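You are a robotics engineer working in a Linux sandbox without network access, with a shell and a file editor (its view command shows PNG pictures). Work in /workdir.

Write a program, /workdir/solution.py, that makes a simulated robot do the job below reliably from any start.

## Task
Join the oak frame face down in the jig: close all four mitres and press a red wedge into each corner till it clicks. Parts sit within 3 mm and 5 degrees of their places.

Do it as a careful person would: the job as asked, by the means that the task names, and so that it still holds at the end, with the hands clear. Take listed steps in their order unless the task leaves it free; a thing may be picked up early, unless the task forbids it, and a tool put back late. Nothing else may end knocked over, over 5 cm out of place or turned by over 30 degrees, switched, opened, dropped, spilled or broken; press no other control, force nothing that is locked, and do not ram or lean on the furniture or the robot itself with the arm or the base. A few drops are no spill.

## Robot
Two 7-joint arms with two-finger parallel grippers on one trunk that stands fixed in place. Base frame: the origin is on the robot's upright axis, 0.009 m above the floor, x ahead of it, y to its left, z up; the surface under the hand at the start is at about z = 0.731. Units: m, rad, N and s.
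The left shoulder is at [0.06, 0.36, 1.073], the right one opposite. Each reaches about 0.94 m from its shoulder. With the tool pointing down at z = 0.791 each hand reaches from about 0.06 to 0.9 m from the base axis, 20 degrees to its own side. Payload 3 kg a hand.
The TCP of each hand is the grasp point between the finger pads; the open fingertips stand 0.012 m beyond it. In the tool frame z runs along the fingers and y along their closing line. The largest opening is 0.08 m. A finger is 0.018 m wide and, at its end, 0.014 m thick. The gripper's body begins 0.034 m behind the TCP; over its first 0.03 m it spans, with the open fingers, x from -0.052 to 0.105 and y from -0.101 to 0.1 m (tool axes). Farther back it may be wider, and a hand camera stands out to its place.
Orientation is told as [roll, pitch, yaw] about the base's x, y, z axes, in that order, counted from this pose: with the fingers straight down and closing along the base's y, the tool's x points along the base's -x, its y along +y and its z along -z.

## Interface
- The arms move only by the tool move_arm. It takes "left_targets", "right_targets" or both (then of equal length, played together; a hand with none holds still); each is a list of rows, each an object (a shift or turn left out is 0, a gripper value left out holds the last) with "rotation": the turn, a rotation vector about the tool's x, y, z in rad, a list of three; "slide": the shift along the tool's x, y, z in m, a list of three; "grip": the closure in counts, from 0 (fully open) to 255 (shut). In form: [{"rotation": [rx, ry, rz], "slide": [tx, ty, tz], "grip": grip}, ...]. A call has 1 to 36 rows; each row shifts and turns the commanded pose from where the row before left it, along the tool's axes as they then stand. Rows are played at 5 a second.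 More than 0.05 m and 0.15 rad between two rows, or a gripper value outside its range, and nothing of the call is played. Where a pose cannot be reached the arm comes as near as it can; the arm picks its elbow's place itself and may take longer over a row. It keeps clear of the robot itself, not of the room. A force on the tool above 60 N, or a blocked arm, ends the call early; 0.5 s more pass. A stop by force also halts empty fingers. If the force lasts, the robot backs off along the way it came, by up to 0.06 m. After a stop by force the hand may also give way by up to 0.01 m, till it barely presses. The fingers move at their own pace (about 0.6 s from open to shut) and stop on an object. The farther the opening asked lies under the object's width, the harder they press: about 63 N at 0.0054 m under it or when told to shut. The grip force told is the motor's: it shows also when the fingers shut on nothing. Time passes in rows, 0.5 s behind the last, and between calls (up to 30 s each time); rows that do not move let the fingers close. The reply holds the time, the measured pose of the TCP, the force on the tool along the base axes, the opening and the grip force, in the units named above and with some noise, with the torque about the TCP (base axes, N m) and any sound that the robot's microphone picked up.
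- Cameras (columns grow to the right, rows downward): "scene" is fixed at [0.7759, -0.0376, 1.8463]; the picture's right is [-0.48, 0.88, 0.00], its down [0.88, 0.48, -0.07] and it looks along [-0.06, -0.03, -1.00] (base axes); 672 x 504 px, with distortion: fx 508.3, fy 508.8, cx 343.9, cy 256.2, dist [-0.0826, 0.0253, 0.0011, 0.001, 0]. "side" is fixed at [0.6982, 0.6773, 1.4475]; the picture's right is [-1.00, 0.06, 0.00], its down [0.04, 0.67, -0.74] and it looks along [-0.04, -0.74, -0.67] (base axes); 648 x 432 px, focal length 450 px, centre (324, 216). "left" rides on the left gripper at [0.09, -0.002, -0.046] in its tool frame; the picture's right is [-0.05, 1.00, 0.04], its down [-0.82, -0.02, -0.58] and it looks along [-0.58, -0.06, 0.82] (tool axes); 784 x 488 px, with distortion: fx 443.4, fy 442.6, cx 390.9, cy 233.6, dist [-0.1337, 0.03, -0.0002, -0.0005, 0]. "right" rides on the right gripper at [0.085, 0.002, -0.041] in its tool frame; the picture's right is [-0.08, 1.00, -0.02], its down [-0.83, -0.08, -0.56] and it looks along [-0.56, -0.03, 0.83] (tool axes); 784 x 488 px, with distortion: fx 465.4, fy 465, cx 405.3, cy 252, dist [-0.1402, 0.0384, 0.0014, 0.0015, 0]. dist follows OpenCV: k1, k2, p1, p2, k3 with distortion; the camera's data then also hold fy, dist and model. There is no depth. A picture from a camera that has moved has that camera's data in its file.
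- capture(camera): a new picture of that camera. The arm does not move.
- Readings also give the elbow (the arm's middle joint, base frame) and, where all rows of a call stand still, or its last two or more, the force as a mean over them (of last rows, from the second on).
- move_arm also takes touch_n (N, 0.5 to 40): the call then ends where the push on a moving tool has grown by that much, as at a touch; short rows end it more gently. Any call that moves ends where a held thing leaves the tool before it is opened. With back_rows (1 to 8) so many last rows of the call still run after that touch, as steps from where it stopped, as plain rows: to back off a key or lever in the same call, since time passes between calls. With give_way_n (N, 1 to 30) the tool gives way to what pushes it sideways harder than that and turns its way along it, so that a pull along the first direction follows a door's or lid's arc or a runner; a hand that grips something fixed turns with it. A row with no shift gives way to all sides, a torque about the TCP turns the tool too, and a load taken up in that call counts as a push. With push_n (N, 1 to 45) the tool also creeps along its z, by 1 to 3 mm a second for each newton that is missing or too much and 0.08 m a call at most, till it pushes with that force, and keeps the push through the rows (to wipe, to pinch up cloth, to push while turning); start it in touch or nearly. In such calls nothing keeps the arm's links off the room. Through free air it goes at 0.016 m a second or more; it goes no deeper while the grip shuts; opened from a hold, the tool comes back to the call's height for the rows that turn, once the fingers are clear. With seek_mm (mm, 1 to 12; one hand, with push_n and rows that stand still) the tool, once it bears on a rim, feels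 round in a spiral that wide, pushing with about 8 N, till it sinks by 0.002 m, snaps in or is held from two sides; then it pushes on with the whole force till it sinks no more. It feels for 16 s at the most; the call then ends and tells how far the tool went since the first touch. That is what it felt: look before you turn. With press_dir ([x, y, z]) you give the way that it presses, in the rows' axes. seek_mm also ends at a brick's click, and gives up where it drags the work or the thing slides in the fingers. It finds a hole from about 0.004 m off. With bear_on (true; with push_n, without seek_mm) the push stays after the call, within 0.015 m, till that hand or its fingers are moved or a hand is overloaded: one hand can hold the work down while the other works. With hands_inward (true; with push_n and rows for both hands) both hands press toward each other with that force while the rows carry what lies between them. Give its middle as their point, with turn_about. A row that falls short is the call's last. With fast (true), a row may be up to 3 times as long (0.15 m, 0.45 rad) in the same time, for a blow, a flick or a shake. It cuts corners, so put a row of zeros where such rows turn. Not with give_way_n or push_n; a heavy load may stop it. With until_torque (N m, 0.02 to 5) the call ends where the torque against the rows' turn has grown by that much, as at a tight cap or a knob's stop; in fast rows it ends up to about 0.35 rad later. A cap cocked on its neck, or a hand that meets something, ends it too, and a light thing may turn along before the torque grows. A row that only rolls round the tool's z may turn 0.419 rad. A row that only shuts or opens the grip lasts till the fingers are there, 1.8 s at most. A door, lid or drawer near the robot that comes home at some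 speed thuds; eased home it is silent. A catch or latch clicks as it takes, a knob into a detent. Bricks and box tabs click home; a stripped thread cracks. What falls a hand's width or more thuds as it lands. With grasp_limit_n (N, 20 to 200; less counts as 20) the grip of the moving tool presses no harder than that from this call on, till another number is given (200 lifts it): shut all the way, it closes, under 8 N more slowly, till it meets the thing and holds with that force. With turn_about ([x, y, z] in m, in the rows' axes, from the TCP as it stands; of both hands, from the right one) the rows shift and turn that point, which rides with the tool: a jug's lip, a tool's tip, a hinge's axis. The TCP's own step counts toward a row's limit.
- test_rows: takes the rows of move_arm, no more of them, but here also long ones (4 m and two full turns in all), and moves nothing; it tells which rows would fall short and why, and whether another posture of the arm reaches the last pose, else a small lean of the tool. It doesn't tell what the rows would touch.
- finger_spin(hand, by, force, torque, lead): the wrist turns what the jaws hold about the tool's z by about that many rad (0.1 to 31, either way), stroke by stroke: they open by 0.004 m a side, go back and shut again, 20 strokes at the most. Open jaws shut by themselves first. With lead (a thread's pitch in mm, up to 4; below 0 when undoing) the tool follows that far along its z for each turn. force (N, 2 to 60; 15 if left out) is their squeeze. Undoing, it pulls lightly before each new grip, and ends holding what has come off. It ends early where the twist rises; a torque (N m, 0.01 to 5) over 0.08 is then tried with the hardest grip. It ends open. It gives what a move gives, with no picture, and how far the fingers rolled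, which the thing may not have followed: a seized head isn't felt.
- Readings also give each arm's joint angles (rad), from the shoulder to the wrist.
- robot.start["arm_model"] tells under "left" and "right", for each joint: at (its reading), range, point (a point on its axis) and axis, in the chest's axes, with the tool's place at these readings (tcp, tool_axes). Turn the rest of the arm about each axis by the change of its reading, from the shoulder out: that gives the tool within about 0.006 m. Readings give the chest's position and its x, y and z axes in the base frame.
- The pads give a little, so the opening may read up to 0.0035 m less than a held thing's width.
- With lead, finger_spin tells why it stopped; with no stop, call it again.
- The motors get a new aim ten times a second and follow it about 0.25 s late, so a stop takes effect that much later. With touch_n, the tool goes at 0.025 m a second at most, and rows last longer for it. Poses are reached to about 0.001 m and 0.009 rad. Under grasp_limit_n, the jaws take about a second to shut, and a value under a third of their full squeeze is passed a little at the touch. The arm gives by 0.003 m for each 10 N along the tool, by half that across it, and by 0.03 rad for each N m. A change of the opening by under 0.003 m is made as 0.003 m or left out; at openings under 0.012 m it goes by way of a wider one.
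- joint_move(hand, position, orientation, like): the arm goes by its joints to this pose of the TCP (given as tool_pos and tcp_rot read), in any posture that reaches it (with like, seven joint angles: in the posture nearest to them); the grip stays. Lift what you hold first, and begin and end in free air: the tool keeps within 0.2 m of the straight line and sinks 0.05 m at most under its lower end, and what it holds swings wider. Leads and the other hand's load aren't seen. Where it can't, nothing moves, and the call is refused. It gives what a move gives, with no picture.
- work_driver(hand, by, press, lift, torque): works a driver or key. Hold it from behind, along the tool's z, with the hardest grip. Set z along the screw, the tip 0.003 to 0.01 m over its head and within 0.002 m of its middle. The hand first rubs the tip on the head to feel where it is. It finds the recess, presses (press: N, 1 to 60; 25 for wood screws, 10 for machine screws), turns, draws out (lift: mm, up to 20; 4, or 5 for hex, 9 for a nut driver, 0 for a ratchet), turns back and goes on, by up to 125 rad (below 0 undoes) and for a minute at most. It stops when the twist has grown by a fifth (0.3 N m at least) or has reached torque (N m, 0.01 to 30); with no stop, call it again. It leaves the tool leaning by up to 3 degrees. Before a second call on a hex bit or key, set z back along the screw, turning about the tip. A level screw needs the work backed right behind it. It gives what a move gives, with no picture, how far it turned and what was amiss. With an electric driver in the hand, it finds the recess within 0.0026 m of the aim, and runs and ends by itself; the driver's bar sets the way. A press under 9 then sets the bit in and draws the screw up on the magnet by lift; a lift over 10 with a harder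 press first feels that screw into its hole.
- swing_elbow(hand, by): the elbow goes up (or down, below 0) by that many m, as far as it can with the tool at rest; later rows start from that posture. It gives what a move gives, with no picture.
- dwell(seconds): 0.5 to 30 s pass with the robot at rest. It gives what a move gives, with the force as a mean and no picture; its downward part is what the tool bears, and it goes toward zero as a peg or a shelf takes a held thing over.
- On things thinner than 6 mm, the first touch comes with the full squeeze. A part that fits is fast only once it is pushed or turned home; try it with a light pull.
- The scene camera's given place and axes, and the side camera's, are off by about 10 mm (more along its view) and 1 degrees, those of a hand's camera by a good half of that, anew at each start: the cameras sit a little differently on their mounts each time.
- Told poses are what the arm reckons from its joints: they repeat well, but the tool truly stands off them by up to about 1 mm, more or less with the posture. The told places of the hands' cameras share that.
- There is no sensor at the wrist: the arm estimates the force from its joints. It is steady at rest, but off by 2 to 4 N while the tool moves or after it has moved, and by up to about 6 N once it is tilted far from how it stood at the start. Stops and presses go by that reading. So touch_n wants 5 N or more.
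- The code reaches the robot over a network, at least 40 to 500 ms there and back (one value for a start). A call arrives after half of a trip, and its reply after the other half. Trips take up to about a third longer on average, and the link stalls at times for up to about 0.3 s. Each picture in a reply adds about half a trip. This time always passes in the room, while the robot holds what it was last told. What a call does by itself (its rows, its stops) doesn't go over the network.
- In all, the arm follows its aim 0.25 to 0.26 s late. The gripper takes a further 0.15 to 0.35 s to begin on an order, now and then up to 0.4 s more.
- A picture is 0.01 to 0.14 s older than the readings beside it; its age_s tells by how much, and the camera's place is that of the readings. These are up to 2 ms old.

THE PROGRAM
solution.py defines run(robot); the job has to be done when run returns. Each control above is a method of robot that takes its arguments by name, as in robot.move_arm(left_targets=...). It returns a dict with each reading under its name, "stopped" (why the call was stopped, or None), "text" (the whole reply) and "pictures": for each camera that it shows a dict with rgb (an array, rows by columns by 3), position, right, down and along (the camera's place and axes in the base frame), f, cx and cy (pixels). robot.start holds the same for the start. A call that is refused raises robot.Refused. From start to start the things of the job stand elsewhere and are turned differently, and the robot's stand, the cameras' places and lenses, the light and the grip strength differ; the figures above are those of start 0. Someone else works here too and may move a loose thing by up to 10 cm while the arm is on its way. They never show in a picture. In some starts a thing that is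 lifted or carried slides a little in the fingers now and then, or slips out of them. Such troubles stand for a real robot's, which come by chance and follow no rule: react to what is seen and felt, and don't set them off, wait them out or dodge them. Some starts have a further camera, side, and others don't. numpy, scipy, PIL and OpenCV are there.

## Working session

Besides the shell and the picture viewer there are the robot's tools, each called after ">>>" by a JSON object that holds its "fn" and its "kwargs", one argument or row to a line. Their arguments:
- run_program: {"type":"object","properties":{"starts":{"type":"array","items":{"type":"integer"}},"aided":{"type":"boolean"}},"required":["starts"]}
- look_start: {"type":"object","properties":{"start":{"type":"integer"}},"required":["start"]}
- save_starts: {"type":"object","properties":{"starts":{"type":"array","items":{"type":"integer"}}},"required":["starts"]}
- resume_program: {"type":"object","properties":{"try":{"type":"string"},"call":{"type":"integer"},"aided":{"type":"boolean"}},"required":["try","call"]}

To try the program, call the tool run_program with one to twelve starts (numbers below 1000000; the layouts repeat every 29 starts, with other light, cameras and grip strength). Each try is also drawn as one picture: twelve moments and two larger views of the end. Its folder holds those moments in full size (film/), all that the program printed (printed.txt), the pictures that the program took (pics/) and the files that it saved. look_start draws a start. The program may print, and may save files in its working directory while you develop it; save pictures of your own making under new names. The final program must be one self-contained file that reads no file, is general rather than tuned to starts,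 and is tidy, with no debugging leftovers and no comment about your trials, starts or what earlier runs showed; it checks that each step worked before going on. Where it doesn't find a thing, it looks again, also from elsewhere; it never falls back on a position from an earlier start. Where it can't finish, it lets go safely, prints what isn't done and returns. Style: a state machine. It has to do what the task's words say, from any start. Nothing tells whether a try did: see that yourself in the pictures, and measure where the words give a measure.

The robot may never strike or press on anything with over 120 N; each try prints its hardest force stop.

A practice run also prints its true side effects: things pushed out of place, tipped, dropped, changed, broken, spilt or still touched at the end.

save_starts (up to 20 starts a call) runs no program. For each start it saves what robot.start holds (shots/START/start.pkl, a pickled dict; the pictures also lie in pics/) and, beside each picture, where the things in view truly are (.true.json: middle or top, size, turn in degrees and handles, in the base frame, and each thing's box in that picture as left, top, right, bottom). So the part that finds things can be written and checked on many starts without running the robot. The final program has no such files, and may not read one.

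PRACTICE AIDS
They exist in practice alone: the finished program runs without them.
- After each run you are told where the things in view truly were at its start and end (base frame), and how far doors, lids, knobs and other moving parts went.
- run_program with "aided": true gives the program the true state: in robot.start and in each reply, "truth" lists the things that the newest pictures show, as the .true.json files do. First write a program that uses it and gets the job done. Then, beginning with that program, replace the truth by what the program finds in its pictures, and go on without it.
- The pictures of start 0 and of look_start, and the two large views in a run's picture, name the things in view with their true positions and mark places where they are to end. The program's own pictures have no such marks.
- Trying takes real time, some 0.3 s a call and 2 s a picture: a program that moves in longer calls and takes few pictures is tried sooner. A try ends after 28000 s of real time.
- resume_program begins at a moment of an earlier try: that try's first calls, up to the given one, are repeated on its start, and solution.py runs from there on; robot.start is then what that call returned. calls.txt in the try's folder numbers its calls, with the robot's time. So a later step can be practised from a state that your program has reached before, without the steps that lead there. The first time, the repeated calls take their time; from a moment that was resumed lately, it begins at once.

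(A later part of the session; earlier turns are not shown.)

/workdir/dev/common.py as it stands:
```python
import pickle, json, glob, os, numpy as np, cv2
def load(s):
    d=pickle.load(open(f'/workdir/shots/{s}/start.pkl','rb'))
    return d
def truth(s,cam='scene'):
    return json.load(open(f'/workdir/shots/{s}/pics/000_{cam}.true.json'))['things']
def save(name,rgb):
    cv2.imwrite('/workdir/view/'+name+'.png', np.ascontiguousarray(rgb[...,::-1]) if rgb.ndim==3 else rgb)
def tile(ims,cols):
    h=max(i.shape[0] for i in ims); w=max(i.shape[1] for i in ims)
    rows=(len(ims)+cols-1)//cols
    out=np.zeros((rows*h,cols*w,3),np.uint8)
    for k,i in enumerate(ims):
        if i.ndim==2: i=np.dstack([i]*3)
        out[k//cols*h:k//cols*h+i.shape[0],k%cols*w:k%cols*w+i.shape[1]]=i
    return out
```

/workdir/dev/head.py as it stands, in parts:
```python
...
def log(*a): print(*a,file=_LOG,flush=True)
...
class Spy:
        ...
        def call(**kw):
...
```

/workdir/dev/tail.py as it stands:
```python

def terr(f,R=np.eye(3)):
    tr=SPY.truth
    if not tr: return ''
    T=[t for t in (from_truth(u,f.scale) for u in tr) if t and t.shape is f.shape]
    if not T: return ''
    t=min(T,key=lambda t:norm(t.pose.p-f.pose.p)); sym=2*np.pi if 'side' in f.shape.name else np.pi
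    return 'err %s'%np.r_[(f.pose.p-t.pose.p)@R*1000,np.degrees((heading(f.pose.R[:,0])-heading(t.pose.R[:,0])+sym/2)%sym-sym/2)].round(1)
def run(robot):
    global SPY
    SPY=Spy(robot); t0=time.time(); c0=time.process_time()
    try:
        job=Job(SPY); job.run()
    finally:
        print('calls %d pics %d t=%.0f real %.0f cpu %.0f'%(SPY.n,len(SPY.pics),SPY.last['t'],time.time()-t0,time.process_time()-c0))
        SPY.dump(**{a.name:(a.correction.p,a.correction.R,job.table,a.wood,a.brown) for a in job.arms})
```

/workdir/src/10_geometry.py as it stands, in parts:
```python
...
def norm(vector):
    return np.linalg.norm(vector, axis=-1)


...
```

View /workdir/runs/030_start2009/film.png

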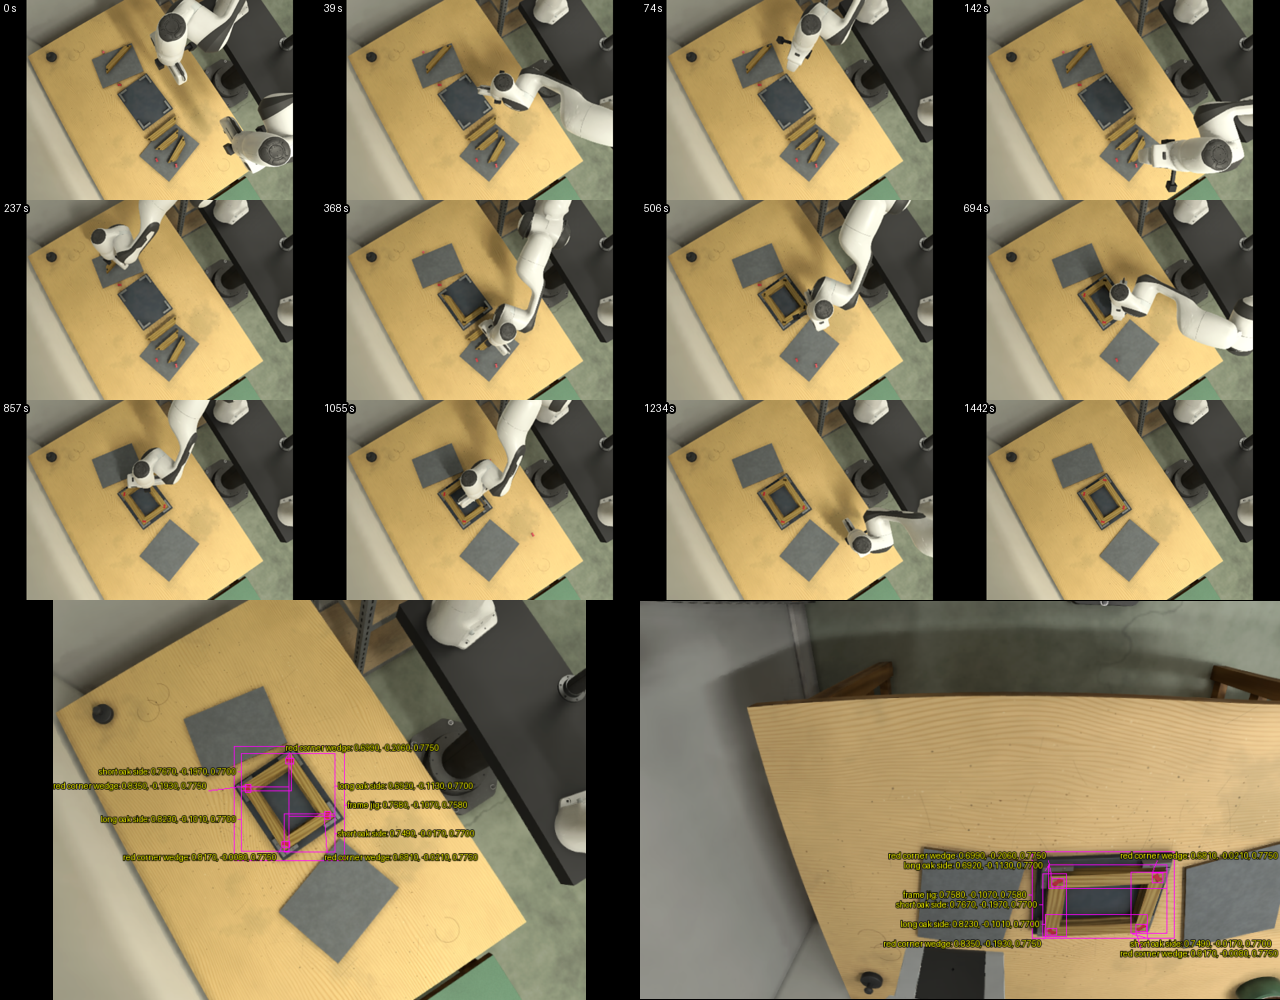

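>>> {"fn": "run_program", "kwargs": {
  "starts": [2009,2001,2012,2014],
  "aided": true
}}

```text
start 2009: the program ran to its end; ended at 940 s after 626 calls; force stops 0; side effects: none; picture: runs/031_start2009/film.png
truly, at the start (base frame, m): frame jig middle [0.755, -0.104, 0.758], turned -82.0 degrees; long oak side middle [0.776, -0.406, 0.765], turned -158.0 degrees; short oak side middle [0.745, 0.154, 0.765], turned 12.0 degrees; long oak side middle [0.743, 0.083, 0.765], turned 10.0 degrees; short oak side middle [0.724, 0.221, 0.765], turned 31.0 degrees; red corner wedge middle [0.837, -0.258, 0.752], turned -76.0 degrees; red corner wedge middle [0.849, 0.208, 0.761], turned -139.0 degrees; red corner wedge middle [0.833, -0.481, 0.756], turned 49.0 degrees; red corner wedge middle [0.772, 0.284, 0.761], turned -155.0 degrees; short side board middle [0.764, 0.196, 0.75], turned 111.0 degrees
truly, at the end (base frame, m): frame jig middle [0.757, -0.103, 0.758], turned -82.0 degrees; long oak side middle [0.822, -0.094, 0.77], turned 98.0 degrees; short oak side middle [0.768, -0.192, 0.77], turned 8.0 degrees; long oak side middle [0.691, -0.112, 0.77], turned -82.0 degrees; short oak side middle [0.745, -0.013, 0.77], turned -172.0 degrees; red corner wedge middle [0.837, -0.186, 0.775], turned -172.0 degrees; red corner wedge middle [0.701, -0.204, 0.775], turned 98.0 degrees; red corner wedge middle [0.812, -0.001, 0.775], turned -82.0 degrees; red corner wedge middle [0.676, -0.02, 0.775], turned 8.0 degrees
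lay_aside: stopped in row 3 (right hand): the held thing left the tool; the commanded pose is now the measured one
The frame is joined and all four wedges are home.
calls 626 pics 103 t=940 real 574 cpu 60

start 2001: the program ran to its end; ended at 1001 s after 590 calls; force stops 0; side effects: none; picture: runs/031_start2001/film.png
truly, at the start (base frame, m): frame jig middle [0.735, -0.062, 0.744], turned 152.0 degrees; long oak side middle [0.792, -0.421, 0.751], turned -169.0 degrees; short oak side middle [0.705, 0.183, 0.751], turned 0.0 degrees; long oak side middle [0.845, -0.284, 0.751], turned -21.0 degrees; short oak side middle [0.923, -0.418, 0.751], turned -89.0 degrees; red corner wedge middle [0.794, 0.203, 0.746], turned 85.0 degrees; red corner wedge middle [0.77, 0.314, 0.746], turned 126.0 degrees; red corner wedge middle [0.743, 0.107, 0.746], turned 45.0 degrees; red corner wedge middle [0.795, 0.29, 0.746], turned 104.0 degrees; short side board middle [0.747, 0.209, 0.736], turned 81.0 degrees; long side board middle [0.824, -0.349, 0.736], turned 81.0 degrees
truly, at the end (base frame, m): frame jig middle [0.736, -0.061, 0.744], turned 152.0 degrees; long oak side middle [0.765, -0.005, 0.755], turned 152.0 degrees; short oak side middle [0.812, -0.102, 0.755], turned 62.0 degrees; long oak side middle [0.706, -0.117, 0.755], turned -28.0 degrees; short oak side middle [0.658, -0.021, 0.755], turned -118.0 degrees; red corner wedge middle [0.784, -0.162, 0.759], turned -27.0 degrees; red corner wedge middle [0.687, 0.039, 0.759], turned -28.0 degrees; red corner wedge middle [0.845, -0.044, 0.759], turned 62.0 degrees; red corner wedge middle [0.625, -0.078, 0.759], turned 62.0 degrees
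The frame is joined and all four wedges are home.
calls 590 pics 97 t=1001 real 615 cpu 84

start 2012: the program ran to its end; ended at 938 s after 556 calls; force stops 0; side effects: none; picture: runs/031_start2012/film.png
truly, at the start (base frame, m): frame jig middle [0.73, -0.045, 0.743], turned -73.0 degrees; long oak side middle [0.676, 0.323, 0.75], turned -97.0 degrees; short oak side middle [0.851, -0.246, 0.75], turned -13.0 degrees; long oak side middle [0.827, -0.333, 0.75], turned -168.0 degrees; short oak side middle [0.764, 0.205, 0.75], turned -179.0 degrees; red corner wedge middle [0.613, 0.312, 0.745], turned -116.0 degrees; red corner wedge middle [0.618, 0.233, 0.745], turned 111.0 degrees; red corner wedge middle [0.643, 0.124, 0.745], turned -152.0 degrees; red corner wedge middle [0.706, 0.131, 0.745], turned 158.0 degrees; short side board middle [0.71, 0.232, 0.734], turned -75.0 degrees; long side board middle [0.806, -0.314, 0.734], turned -67.0 degrees
truly, at the end (base frame, m): frame jig middle [0.73, -0.045, 0.743], turned -73.0 degrees; long oak side middle [0.795, -0.026, 0.755], turned 107.0 degrees; short oak side middle [0.703, 0.044, 0.755], turned -163.0 degrees; long oak side middle [0.665, -0.065, 0.755], turned -73.0 degrees; short oak side middle [0.757, -0.134, 0.755], turned 17.0 degrees; red corner wedge middle [0.77, 0.067, 0.76], turned -73.0 degrees; red corner wedge middle [0.635, 0.026, 0.76], turned 17.0 degrees; red corner wedge middle [0.825, -0.117, 0.76], turned -163.0 degrees; red corner wedge middle [0.69, -0.157, 0.76], turned 107.0 degrees
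pick: the wedge is not where it was
The frame is joined and all four wedges are home.
calls 556 pics 98 t=937 real 580 cpu 67

start 2014: the program ran to its end; ended at 711 s after 515 calls; force stops 0; side effects: none; picture: runs/031_start2014/film.png
truly, at the start (base frame, m): frame jig middle [0.752, -0.185, 0.762], turned -174.0 degrees; long oak side middle [0.758, -0.493, 0.768], turned -157.0 degrees; short oak side middle [0.666, 0.061, 0.769], turned -11.0 degrees; long oak side middle [0.764, -0.384, 0.768], turned 180.0 degrees; short oak side middle [0.682, 0.16, 0.769], turned 152.0 degrees; red corner wedge middle [0.608, 0.02, 0.764], turned 149.0 degrees; red corner wedge middle [0.681, 0.204, 0.764], turned 107.0 degrees; red corner wedge middle [0.801, 0.16, 0.764], turned 172.0 degrees; red corner wedge middle [0.666, 0.007, 0.764], turned -144.0 degrees; long side board middle [0.73, -0.476, 0.752], turned 93.0 degrees; short side board middle [0.704, 0.099, 0.753], turned 82.0 degrees
truly, at the end (base frame, m): frame jig middle [0.752, -0.185, 0.762], turned -174.0 degrees; long oak side middle [0.76, -0.256, 0.774], turned 6.0 degrees; short oak side middle [0.655, -0.195, 0.774], turned -84.0 degrees; long oak side middle [0.745, -0.114, 0.774], turned -174.0 degrees; short oak side middle [0.85, -0.174, 0.774], turned 96.0 degrees; red corner wedge middle [0.861, -0.248, 0.779], turned 6.0 degrees; red corner wedge middle [0.845, -0.1, 0.779], turned 96.0 degrees; red corner wedge middle [0.659, -0.27, 0.779], turned 95.0 degrees; red corner wedge middle [0.644, -0.121, 0.779], turned 6.0 degrees
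The frame is joined and all four wedges are home.
calls 515 pics 93 t=711 real 433 cpu 57
```

```bash
cd /workdir && ls runs/030_start2009/pics | head -8; ls runs/030_start2009/pics | wc -l; cat runs/030_start2009/pics/$(ls runs/030_start2009/pics | grep json | sed -n 30p) | head -c 900; cat dev/pics.py; awk '{printf "%s", ($4=="capture"?" C"$1" ":($4=="joint_move"?"j":"m"))}' runs/030_start2009/calls.txt | tail -c 1100
```

```text
000_left.json
000_left.png
000_right.json
000_right.png
000_scene.json
000_scene.png
000_side.json
000_side.png
322
{"position": [0.8157, -0.4152, 1.0374], "right": [-0.8979, -0.4359, -0.0601], "down": [-0.4374, 0.8992, 0.0128], "along": [0.0485, 0.0378, -0.9982], "f": 428.6, "cx": 392.2, "cy": 247.9, "fy": 428.2, "dist": [-0.1915, 0.0589, -0.0006, 0.0003, 0], "model": "radial", "age_s": 0.042}# python pics.py RUN idx... [-c cols] [-s scale] -> view/p.png
import sys,argparse
from common import *
ap=argparse.ArgumentParser(); ap.add_argument('run'); ap.add_argument('idx',nargs='+',type=int); ap.add_argument('-c',type=int,default=2); ap.add_argument('-s',type=float,default=1); ap.add_argument('-b',nargs=4,type=int); ap.add_argument('-o',default='p')
a=ap.parse_args()
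d=pickle.load(open(glob.glob('/workdir/runs/%s*/log.pkl'%a.run)[0],'rb'))['pics']
ims=[]
for i in a.idx:
    im=np.array(d[i]['pic']['rgb'])
    if a.b: im=im[a.b[1]:a.b[3],a.b[0]:a.b[2]]
    im=cv2.resize(im,None,fx=a.s,fy=a.s,interpolation=cv2.INTER_CUBIC if a.s>1 else cv2.INTER_AREA)
    cv2.putText(im,str(i),(4,18),0,.6,(0,255,255),2); ims.append(im)
save(a.o,tile(ims,a.c)); print(len(d))
jjjm C323 mmmmmjm C331 jm C334 jjm C338 jm C341 jjmm C346 mmmmjjjm C355 mmmmmjjmmmmmmjm C371 jm C374 jjmm C379 mmmmjjm C387 mmmmmjjjmmmmmmjjjjjjjm C410 jm C413 jjmm C418 mmmmjjmmmjjm C431 jm C434 jm C437 jjm C441 jm C444 jjm C448 jm C451 jjjmm C457 mmmmjm C464 mmmmmmmmmmjjmm C479 mmmmmjjjmmmjjm C494 jm C497 jjm C501 jjm C505 jm C508 jjjjjjm C516 jm C519 jjm C523 jm C526 jmm C530 mmmmjjm C538 mmmmmmmmmmmmmmmmmmmmmjm C562 jm C565 jmmmmmmmjjm C577 jm C580 jm C583 jm C586 jjjjmm C593 mmmmmjjjm C603 mmmmmjjm C612 jm C615 jjm C619 jm C622 jjmm C627 mmmmmjjm C636 mmmmmjm C644 jm C647 jjjjjjm C655 jm C658 jjmm C663 mmmmmjjm C672 mmmmmjm C680 jm C683 jjjjjjmm C692 mmmmjjjm C701 mmmmmmjjjjm C713 jm C716 jjmm C721 jjm C725 jm C728 jjjm C733 jjm C737 jm C740 jjm C744 jm C747 jjmm C752 mmmmjjm C760 mmmmmmmmmmmmmmmmmmmmmjm C784 jm C787 jm C790 jm C793 jm C796 jjm C800 jm C803 jjjjjjmm C812 mmmmmjjm C821 mmmmmjm C829 jm C832 jjjjjjm C840 jm C843 jjm C847 jm C850 jjmm C855 mmmmjjm C863 mmmmmmmmmmmjjjjmmmmmmmmjjmmmmmmmjmmmmmmmmjjmmmmmmmmmmmmmjm C922 jm C925 jmmmmmmjjm C936 jm C939 jm C942 jm C945 jjj
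```

```bash
cd /workdir/dev && cat > fp.py <<'E'
# python fp.py RUN call... : pictures of a final-build run by call number
import sys,argparse
from common import *
ap=argparse.ArgumentParser(); ap.add_argument('run'); ap.add_argument('idx',nargs='*',type=int); ap.add_argument('-c',type=int,default=3); ap.add_argument('-s',type=float,default=.6)
a=ap.parse_args(); R='/workdir/runs/'+a.run
C=[l.split() for l in open(R+'/calls.txt')]; caps=[int(c[0]) for c in C if c[3]=='capture']
F=[f for f in sorted(glob.glob(R+'/pics/*.png')) if '/000_' not in f]
if not a.idx: print(''.join(' C%s '%c[0] if c[3]=='capture' else c[3][0] for c in C)); sys.exit()
print(len(F),len(caps)); ims=[]
for i in a.idx:
    im=cv2.resize(cv2.imread(F[caps.index(i)])[...,::-1],None,fx=a.s,fy=a.s,interpolation=cv2.INTER_AREA)
    cv2.putText(im,str(i),(4,18),0,.6,(0,255,255),2); ims.append(im)
save('p',tile(ims,a.c))
E
python fp.py 030_start2009 760 784 787 790 800 803
```

```text
157 157
```

View /workdir/view/p.png

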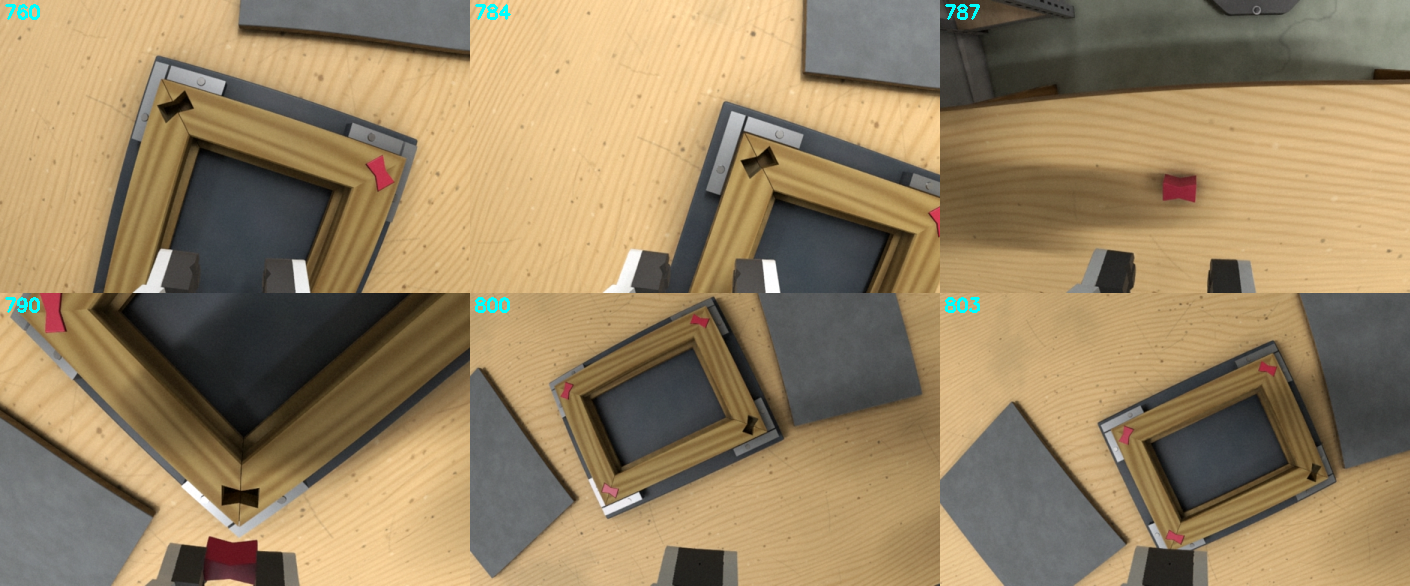

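```bash
cd /workdir && ls runs/030_start2009/pics/*.png | xargs -n1 basename | tr '\n' ' ' | sed 's/.png//g' | head -c 2500
```

```text
000_left 000_right 000_scene 000_side 006_scene 012_left 016_left 021_left 024_left 028_left 031_left 036_left 040_left 050_right 053_right 058_right 062_right 065_right 070_right 073_right 078_right 082_right 086_right 089_right 094_right 098_right 1001_right 1004_right 1007_right 101_right 105_right 108_right 113_right 116_right 127_left 134_left 138_left 142_left 145_left 149_left 152_left 156_left 159_left 166_left 169_left 179_right 188_right 202_right 205_right 215_left 218_left 223_left 232_left 244_left 247_left 257_right 260_right 268_right 271_right 277_right 286_right 298_right 301_right 311_left 314_left 320_left 329_left 339_left 342_left 354_right 365_right 373_right 376_right 380_right 383_right 389_right 398_right 415_right 418_right 423_right 432_right 456_left 459_left 464_left 478_left 481_left 484_left 488_left 492_left 496_left 499_left 505_left 512_left 528_left 544_left 547_left 551_left 555_left 558_left 566_right 569_right 574_right 577_right 581_right 589_right 614_right 617_right 630_right 633_right 636_right 639_right 646_right 657_right 666_right 669_right 673_right 676_right 681_right 691_right 699_right 702_right 710_left 713_left 718_left 728_left 736_left 739_left 748_right 757_right 770_right 773_right 778_right 782_right 785_right 790_right 794_right 797_right 802_right 805_right 810_right 818_right 843_right 846_right 849_right 852_right 855_right 859_right 862_right 871_left 881_left 889_left 892_left 900_right 903_right 907_right 910_right 915_right 923_right 984_right 987_right 998_right 
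```

```bash
cd /workdir/dev && sed -i "s|sorted(glob.glob(R+'/pics/\*.png'))|sorted(glob.glob(R+'/pics/*.png'),key=lambda f:int(os.path.basename(f).split('_')[0]))|" fp.py && python fp.py 030_start2009 760 784 787 790 800 803
```

```text
157 157
```

View /workdir/view/p.png

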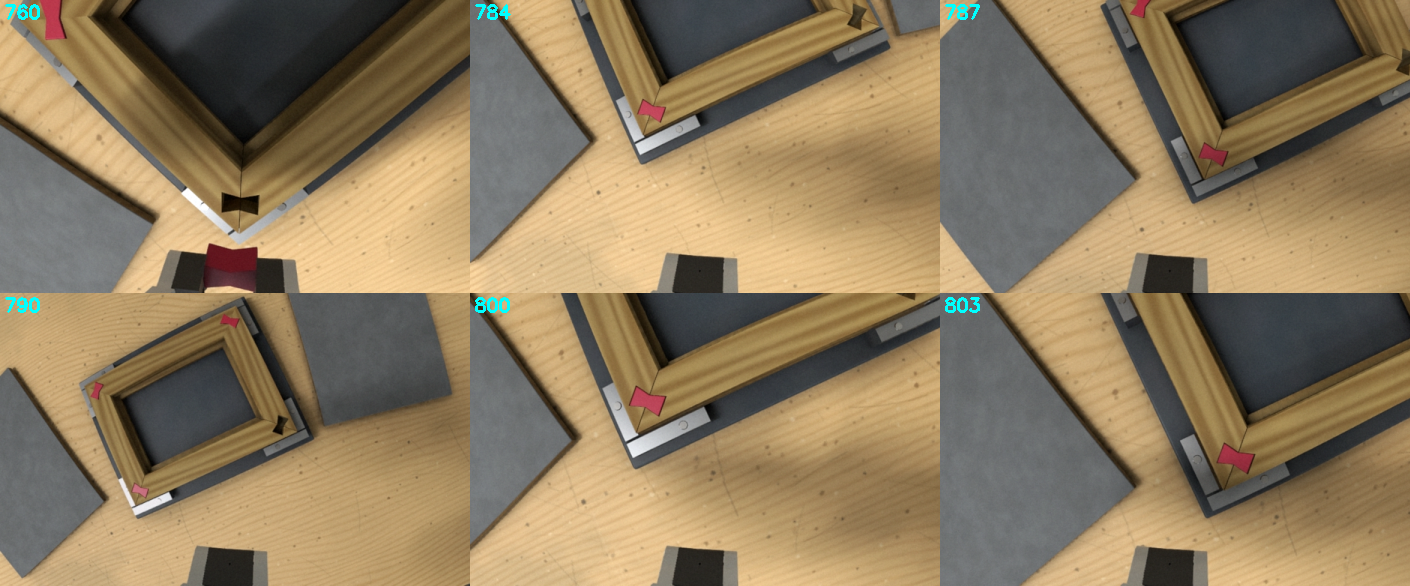

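```bash
cd /workdir/dev && cat > s2.py <<'E'
from common import *
import re,sys
for run in sorted(sum((glob.glob('/workdir/runs/%s*'%a) for a in sys.argv[1:]),[])):
    P=pickle.load(open(run+'/log.pkl','rb'))['pics']; L=open(run+'/log.txt').read().split('\n')
    at={int(l.split()[-1]):i for i,l in enumerate(L) if ' capture ' in l}; last=None
    for k,p in enumerate(P):
        j=[t for t in p['truth'] or () if 'jig' in t['name']]
        if not j: continue
        c=np.r_[np.array(j[0]['centre'][:2])*1000,j[0]['yaw']*2]
        if last and np.linalg.norm(c-last[1])>1.9: print(run[14:],at[last[0]],at[k],(c-last[1]).round(1),' '.join(l.split()[1] if l[0]=='=' else l.split()[0] for l in L[at[last[0]]:at[k]] if l[:2] in('==','!!') or 'SEEK' in l))
        last=k,c
E
python s2.py 025 028 031
```

```text
025_start583 462 503 [-1.  0.  2.] SEEK feel_wedge press_wedge
025_start586 448 490 [-3.  3. -2.] SEEK feel_wedge press_wedge
025_start586 904 928 [-1. -1.  2.] SEEK feel_wedge choose sight_place
025_start588 709 749 [-1. -1. -2.] SEEK feel_wedge press_wedge
025_start588 1383 1398 [1. 1. 2.] SEEK !! recover
025_start603 650 678 [ 4.  4. -4.] SEEK feel_wedge choose sight_place
028_start876 493 535 [0. 2. 0.] SEEK feel_wedge press_wedge
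```

```bash
cd /workdir && for f in runs/02[0-9]*/log.txt runs/031*/log.txt; do grep -v "^  #" $f | grep -B3 -A2 SEEK | grep -E "heldw|lowered|SEEK|proud|!!" | sed -E 's/ +/ /g' | tr '\n' ' ' | sed -E "s|heldw|\n${f:5:12}|g"; done; echo; for f in runs/02[58]*/log.txt runs/031*/log.txt; do grep -v "^  #" $f | grep -A1 "   mouth" | grep lowered | sed -E 's/\]/ /; s/\[/ /' | awk '{printf "%.1f\n",$4}'; done | sort -n | uniq -c | tr '\n' ' ' | sed -E 's/ +/ /g'
```

```text
 
020_start297 err [-2.2 0.3 0.7 -0.9]  lowered [0.27 0.36 2.74] [ 0.17 -0.13 -0.09]  SEEK [-2.83 -1.54 -1.76]  proud 1.3 wood 0.7  
025_start583 err [ -0.2 -0.7 -0.9 -90. ]  lowered [-0.31 -0.52 2.84] [0.17 0.02 0.14]  SEEK [-1.31 -0.22 -2.36]  proud 0.2 wood -0.4  
025_start586 err [ -0. 0.3 0. -89.9]  lowered [0.43 0.2 3.77] [ 0.22 -0.12 -0.05]  SEEK [-2.47 2.2 0.37]  proud -0.1 wood 0.1  
025_start586 err [-0.2 -0.2 0.1 -0.3]  lowered [-0.39 -0.1 1.65] [ 0.09 -0.07 -0.27]  SEEK [ 0.11 -0.4 1.25]  proud 0.9 wood -0.2  
025_start588 err [-0.7 -0. -0. 89.8]  lowered [0.79 0.14 4.16] [-0.03 -0.17 0.15]  SEEK [-1.21 -0.16 -0.84]  proud -0.1 wood -0.5  
025_start588 err [-0.5 0. 0.9 1. ]  lowered [0.83 0.38 2.86] [ 0.35 -0.06 0.12]  SEEK [0.93 1.08 2.36] !! the wedge does not go into its pocket  
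025_start603 err [-0.7 0.1 1.3 0.1]  lowered [0.91 0.49 2.9 ] [-0.27 0.11 -0. ]  SEEK [ 8.41 5.19 -0.3 ]  proud 0.1 wood 0.1  
025_start605 err [ -1. 1.6 1. -89.1]  lowered [0.51 0.11 7.04] [-0.17 -0.14 0.02]  SEEK [-1.09 0.91 0.94]  proud -0.6 wood 2.2  
025_start605 err [-1.2 1.8 0.4 0.6]  lowered [-0.08 -0.06 3.38] [-0.1 -0.17 -0.03]  SEEK [-1.88 -0.86 -0.12]  proud 0.8 wood 2.0  
025_start605 err [ 2.1 1.9 0.9 -0. ]  lowered [ 1.24 -0.14 3.91] [ 0.2 -0.15 0.17]  SEEK [0.74 1.06 0.11]  proud 1.1 wood 2.3  
025_start605 err [ 0.5 1.2 -2.2 0. ]  lowered [0.98 0.18 7.27] [ 0.03 0.09 -0.23]  SEEK [ 0.08 -0.12 0.27]  proud 0.9 wood 3.0  
028_start873 err [ -0.6 -0. -0.7 -89.7]  lowered [ 0.2 -0.35 3.04] [-0.09 -0.18 0.05]  SEEK [-0.6 0.05 -2.26]  proud -0.1 wood 0.7  
028_start876 err [-0.2 -0.2 0.7 90. ]  lowered [-0.41 0.11 1.51] [0.11 0.17 0.12]  SEEK [0.49 0.11 1.21]  proud -0.1 wood -0.2  
028_start894 err [ 0.5 -2.3 -1. 19.3]  lowered [-0.15 -0.69 4.59] [-0.2 -0.2 -0.1]  SEEK [-2.05 -3.59 4.39] !! the wedge does not go into its pocket  
031_start201 err [-1. 0.7 -0. 0.3]  lowered [0.18 0.37 1.25] [-0.04 -0.1 -0.04]  SEEK [-0.72 0.37 -0.95]  proud 0.9 wood 0.2 
 1 -1.1 1 -1.0 2 -0.9 3 -0.8 6 -0.7 3 -0.6 8 -0.5 7 -0.4 14 -0.3 10 -0.2 7 -0.1 3 -0.0 2 0.0 5 0.1 2 0.2 4 0.3 1 0.4 2 0.5 4 0.6 1 0.7 1 0.8 1 0.9 1 1.1 1 1.2 1 1.5 1 1.6 1 2.8 2 2.9 1 3.0 1 3.4 1 3.8 1 3.9 1 4.2 1 4.6 1 7.0 1 7.3 
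```

```bash
cd /workdir/dev && python fp.py 030_start2012; python fp.py 030_start2014 | cut -c1-900;  python fp.py 030_start2001 | cut -c500-1400; grep -E "seat|jig|pushed|plan|!!" ../runs/031_start2012/log.txt | cut -c1-170 | head -40
```

```text
jjjj C5 jjjm C10 jm C13 jjm C17 jm C20 jm C23 jjm C27 jm C30 jm C33 jm C36 jjjjjjm C44 jm C47 jjm C51 jm C54 jm C57 jjm C61 jm C64 jjm C68 jm C71 jm C74 jm C77 jjm C81 jm C84 jm C87 jm C90 jm C93 jjjjjjjm C102 jjjm C107 jm C110 jjm C114 jm C117 jm C120 jm C123 jm C126 jm C129 jm C132 jm C135 jm C138 jm C141 jjjm C146 jm C149 jjjjmm C156 mmmmjjm C164 mmmmmmjjm C174 jm C177 jjmm C182 mmmmjjjm C191 mmmmmmjjjm C202 jm C205 jm C208 jm C211 jm C214 jjjjjjjm C223 jm C226 jjm C230 jm C233 jjjmm C239 mmmmjjjm C248 mmmmmjjm C257 jm C260 jjjmm C266 mmmmjjm C274 mmmjm C280 mmmjm C286 mmmmmmjjm C296 jm C299 jm C302 jm C305 jm C308 jm C311 jm C314 jjmm C319 mmmmjm C326 mmmmmjjm C335 jm C338 jm C341 jm C344 jjm C348 jm C351 jjmm C356 jjjjjjjjm C366 jm C369 jm C372 jjm C376 jm C379 jjjjjjjm C388 jm C391 jjm C395 jm C398 jjmm C403 mmmmjjm C411 mmmmmjjjmmmmmmjjjjjjjm C434 jm C437 jjmm C442 mmmmjjm C450 mmmmmmmmmmjm C463 jm C466 jmm C470 mmmmjjm C478 mmmmmmmmmmjjjjjjm C496 jm C499 jjm C503 jm C506 jjmm C511 mmmmjjm C519 mmmmmmmmmmjmmmmmjjjjjjjjmmmmmmjjjjjjjmmmmmjjmmmmmmmjjm C574 jm C577 jjj
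jjj C4 jjjjm C10 jm C13 jm C16 jm C19 jm C22 jm C25 jm C28 jjjjjjjm C37 jm C40 jjm C44 jm C47 jm C50 jjm C54 jm C57 jjm C61 jm C64 jjm C68 jm C71 jjm C75 jm C78 jm C81 jm C84 jm C87 jjjm C92 jjjjjjm C100 jm C103 jm C106 jm C109 jm C112 jm C115 jm C118 jm C121 jm C124 jm C127 jjjjjjm C135 jjjjjjm C143 jjjjjm C150 jjjjm C156 jjm C160 jm C163 jjjjjjjm C172 jm C175 jjjjmm C182 mmmmjjm C190 mmmmmjjm C199 jm C202 jjmm C207 mmmmjjm C215 mmmmmjjm C224 jm C227 jjmm C232 mmmmjjm C240 mmmmmjjm C249 jm C252 jjjjm C258 jm C261 jjjjmm C268 mmmjjm C275 jm C278 jjm C282 jjjjjjm C290 jm C293 jjjjjjjm C302 jm C305 jjjjmm C312 mmmmjjm C320 mmmmmjm C328 jm C331 jm C334 jm C337 jjjjjm C344 jm C347 jjjmm C353 mmmmjjm C361 mmmmmjjmmmmmmjm C377 jm C380 jjjm C385 jm C388 jjjmm C394 mmmmjjjm C403 mmmmmmmmmmjjm C417 jm C420 jm C423 jm C426 jjjmm C432 mmmmjjm C440 mmmmmmmmmmjjjjjjjmm C460 mmmmmjjm C469 mmmmmjjm C47
2 jjmm C257 mmmmjjm C265 mmmmmmjjm C275 jm C278 jjjmmmmmmjjjjjm C294 jm C297 jm C300 jjmmmmmmjjm C312 jm C315 jm C318 jmmmmmmjjm C329 jm C332 jm C335 jjmm C340 mmmmjjjm C349 mmmmmmjjjm C360 jm C363 jjm C367 jm C370 jjjjjm C377 jm C380 jjjmm C386 mmmmjm C393 mmmmmmjjmmmmmmmjjjjjjjm C417 jm C420 jjmm C425 mmmmjjm C433 mmmmmmmmmmmjjjm C449 jm C452 jjmm C457 mmmmjjjm C466 mmmmmmmmmmjjmm C481 mmmmmjjm C490 mmmmmjjm C499 jm C502 jjjjjjm C510 jm C513 jm C516 jm C519 jjm C523 jm C526 jjm C530 jm C533 jjmm C538 mmmmjjm C546 mmmmmmmmmmjmmmmmmmmjmmmmmmjjmmmmmmmmjjjjmmmmmmmmmjjjjjjjm C604 jm C607 jjjj
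== find_jig
jig guess jig p=[719.  -54.5 754. ] rpy=[  0.    0.  107.5] s=1.0000 sup=0.88
== fit_jig
jig guess jig p=[731.   -44.   744.42] rpy=[  0.    0.  107.5] s=1.0000 sup=0.84
   jig jig p=[730.75 -43.72 743.99] rpy=[ -0.02   0.01 107.24] s=1.0063 sup=0.65 err [ 0.8  1.3 -0.   0.2]
   jig jig p=[730.45 -45.4  744.56] rpy=[ -0.02   0.03 107.11] s=1.0063 sup=0.76 err [ 0.4 -0.4  0.6  0.1]
   plan left long side p=[676.54 323.01 750.02] rpy=[  0.     0.   -96.87] s=1.0063 sup=0.75 grip [48.3  -3.52 12.  ] [ 0. -0.  0.] [39.18 39.18] long side p=[0.   0.7  1
   pushed [-0.32 -2.98  0.5 ] 3.8929640747531433
   jig jig p=[730.47 -45.5  744.45] rpy=[ -0.01   0.04 107.1 ] s=1.0063 sup=0.73 err [ 0.5 -0.5  0.5  0.1]
   seat long side p=[-0.19 -0.16  0.24] rpy=[-0.    0.    0.04] s=1.0063 sup=0.69 0.379821034609619 0.05179486703803016
   plan left short side p=[764.56 204.34 750.8 ] rpy=[   0.     -0.   -178.66] s=1.0063 sup=0.78 grip [-48.3   -3.52  12.  ] [ 0. -0.  0.] [39.18 39.18] short side p=[0. 
   pushed [ 0.05 -6.72  0.35] 7.721270951682428
   jig jig p=[730.43 -45.44 744.44] rpy=[ -0.01   0.04 107.12] s=1.0063 sup=0.75 err [ 0.4 -0.4  0.4  0.1]
   seat long side p=[ 0.23 -0.17  0.37] rpy=[-0.  0.  0.] s=1.0063 sup=0.62 0.4676890506480912 0.05626586423550173
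   seat short side p=[-2.94  1.86  6.55] rpy=[-9.48  0.71  0.75] s=1.0063 sup=0.64 11.121878257613126 0.26104491515123374
   jig jig p=[730.78 -43.69 744.2 ] rpy=[ -0.02   0.01 107.26] s=1.0063 sup=0.70 err [0.8 1.3 0.2 0.3]
   seat long side p=[ 0.42 -0.07  0.42] rpy=[-0.   -0.    0.07] s=1.0063 sup=0.64 0.6446861006395117 0.003930926475568586
   seat short side p=[-3.91  1.57  5.2 ] rpy=[-5.05  3.35 -0.01] s=1.0063 sup=0.62 12.63269708369169 0.31732628547478153
   plan right short side p=[ 753.98 -132.52  760.65] rpy=[-6.7   3.21 17.29] s=1.0063 sup=0.69 grip [-15.09  -3.52  12.  ] [ 0. -0.  0.] [39.18 39.18] short side p=[0. 0.
   pushed [-0.01 -1.58  0.78] 2.458191652695625
   jig jig p=[730.8  -43.69 744.29] rpy=[ -0.02  -0.   107.24] s=1.0063 sup=0.67 err [0.8 1.3 0.3 0.2]
   seat long side p=[ 0.49 -0.14  0.42] rpy=[-0.   -0.    0.12] s=1.0063 sup=0.55 0.7658450236652427 -0.003903193712552655
   seat short side p=[ 0.15 -0.09  0.33] rpy=[-0.   -0.   -0.09] s=1.0063 sup=0.60 0.42026981423704585 0.011968149956716245
   plan right short side p=[ 851.37 -244.81  751.31] rpy=[ -0.     0.   -12.85] s=1.0063 sup=0.65 grip [-15.09  -3.52  12.  ] [ 0. -0.  0.] [39.18 39.18] short side p=[0.
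   pushed [-0.23 -1.51  0.42] 2.458191652695616
   jig jig p=[730.72 -43.63 744.18] rpy=[ -0.02  -0.   107.24] s=1.0063 sup=0.66 err [0.7 1.4 0.2 0.2]
   seat long side p=[-0.17 -0.18  0.22] rpy=[ 0.  -0.   0.1] s=1.0063 sup=0.53 0.4504676963970587 0.0012658594619814334
   seat short side p=[-0.16 -0.22  0.03] rpy=[-0.    0.    0.11] s=1.0063 sup=0.64 0.41087671326006026 0.009261118184013428
   seat short side p=[ 0.11 -0.31  0.22] rpy=[-0.   -0.   -0.13] s=1.0063 sup=0.59 0.5567604945841225 0.00898339481130117
   plan right long side p=[ 827.7  -331.88  751.19] rpy=[  -0.      0.   -168.14] s=1.0063 sup=0.71 grip [30.19 -3.52 12.  ] [ 0. -0.  0.] [39.18 39.18] long side p=[0. 0
   pushed [-0.12 -1.81  0.05] 2.6081916526956217
   jig jig p=[730.87 -43.71 744.31] rpy=[ -0.02  -0.02 107.24] s=1.0063 sup=0.65 err [0.9 1.3 0.3 0.2]
   seat long side p=[-0.11 -0.21  0.15] rpy=[ 0.   -0.    0.11] s=1.0063 sup=0.52 0.45721785410480464 -0.0060976121496642
   seat long side p=[ 0.33 -0.27 -0.03] rpy=[-0.   -0.    0.07] s=1.0063 sup=0.58 0.5331468102159657 0.009951458626926701
   seat short side p=[-0.25 -0.24  0.09] rpy=[-0.   -0.    0.07] s=1.0063 sup=0.58 0.4251974616498527 0.007026237349970099
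   seat short side p=[ 0.38 -0.29  0.13] rpy=[-0.   -0.   -0.03] s=1.0063 sup=0.47 0.5208325305735855 0.0013431002420437599
   plan right wedge p=[642.4  123.68 745.9 ] rpy=[-0.   -0.   73.33] s=1.0063 sup=0.66 grip [ 0.    2.08 11.82] [-10.  -0.   0.] [30.13 30.13] wedge p=[-0.    0.    2.94]
!! the wedge is not where it was
   jig jig p=[730.35 -45.63 744.68] rpy=[ -0.02  -0.01 107.11] s=1.0063 sup=0.76 err [ 0.4 -0.6  0.7  0.1]
   seat long side p=[-0.12 -0.25  0.2 ] rpy=[-0.    0.    0.06] s=1.0063 sup=0.62 0.43018517504286885 0.036344187574600784
```

```bash
cd /workdir && ls && wc -l src/* && cat dev/mk.sh && cat dev/ed.py
```

```text
__pycache__
bak
dev
pics
runs
shots
solution.py
src
start0
view
  208 src/10_geometry.py
  178 src/20_view.py
  180 src/30_arm.py
   79 src/40_calibrate.py
  217 src/45_find.py
  400 src/50_plan.py
  590 src/60_job.py
 1852 total
#!/bin/bash
# mk.sh dev | final
cd /workdir
if [ "$1" = final ]; then cat src/*.py | grep -v '# DEV$' > solution.py; else cat src/*.py dev/head.py dev/tail.py > solution.py; fi
python -m py_compile solution.py && wc -l solution.py
def sub(f,a,b,n=1):
    f='/workdir/src/'+f+'.py'; s=open(f).read(); assert s.count(a)>=1,(f,a); open(f,'w').write(s.replace(a,b,n))
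def between(f,a,z,b):
    f='/workdir/src/'+f+'.py'; s=open(f).read(); i=s.index(a); j=s.index(z,i+1); open(f,'w').write(s[:i]+b+s[j:])
```

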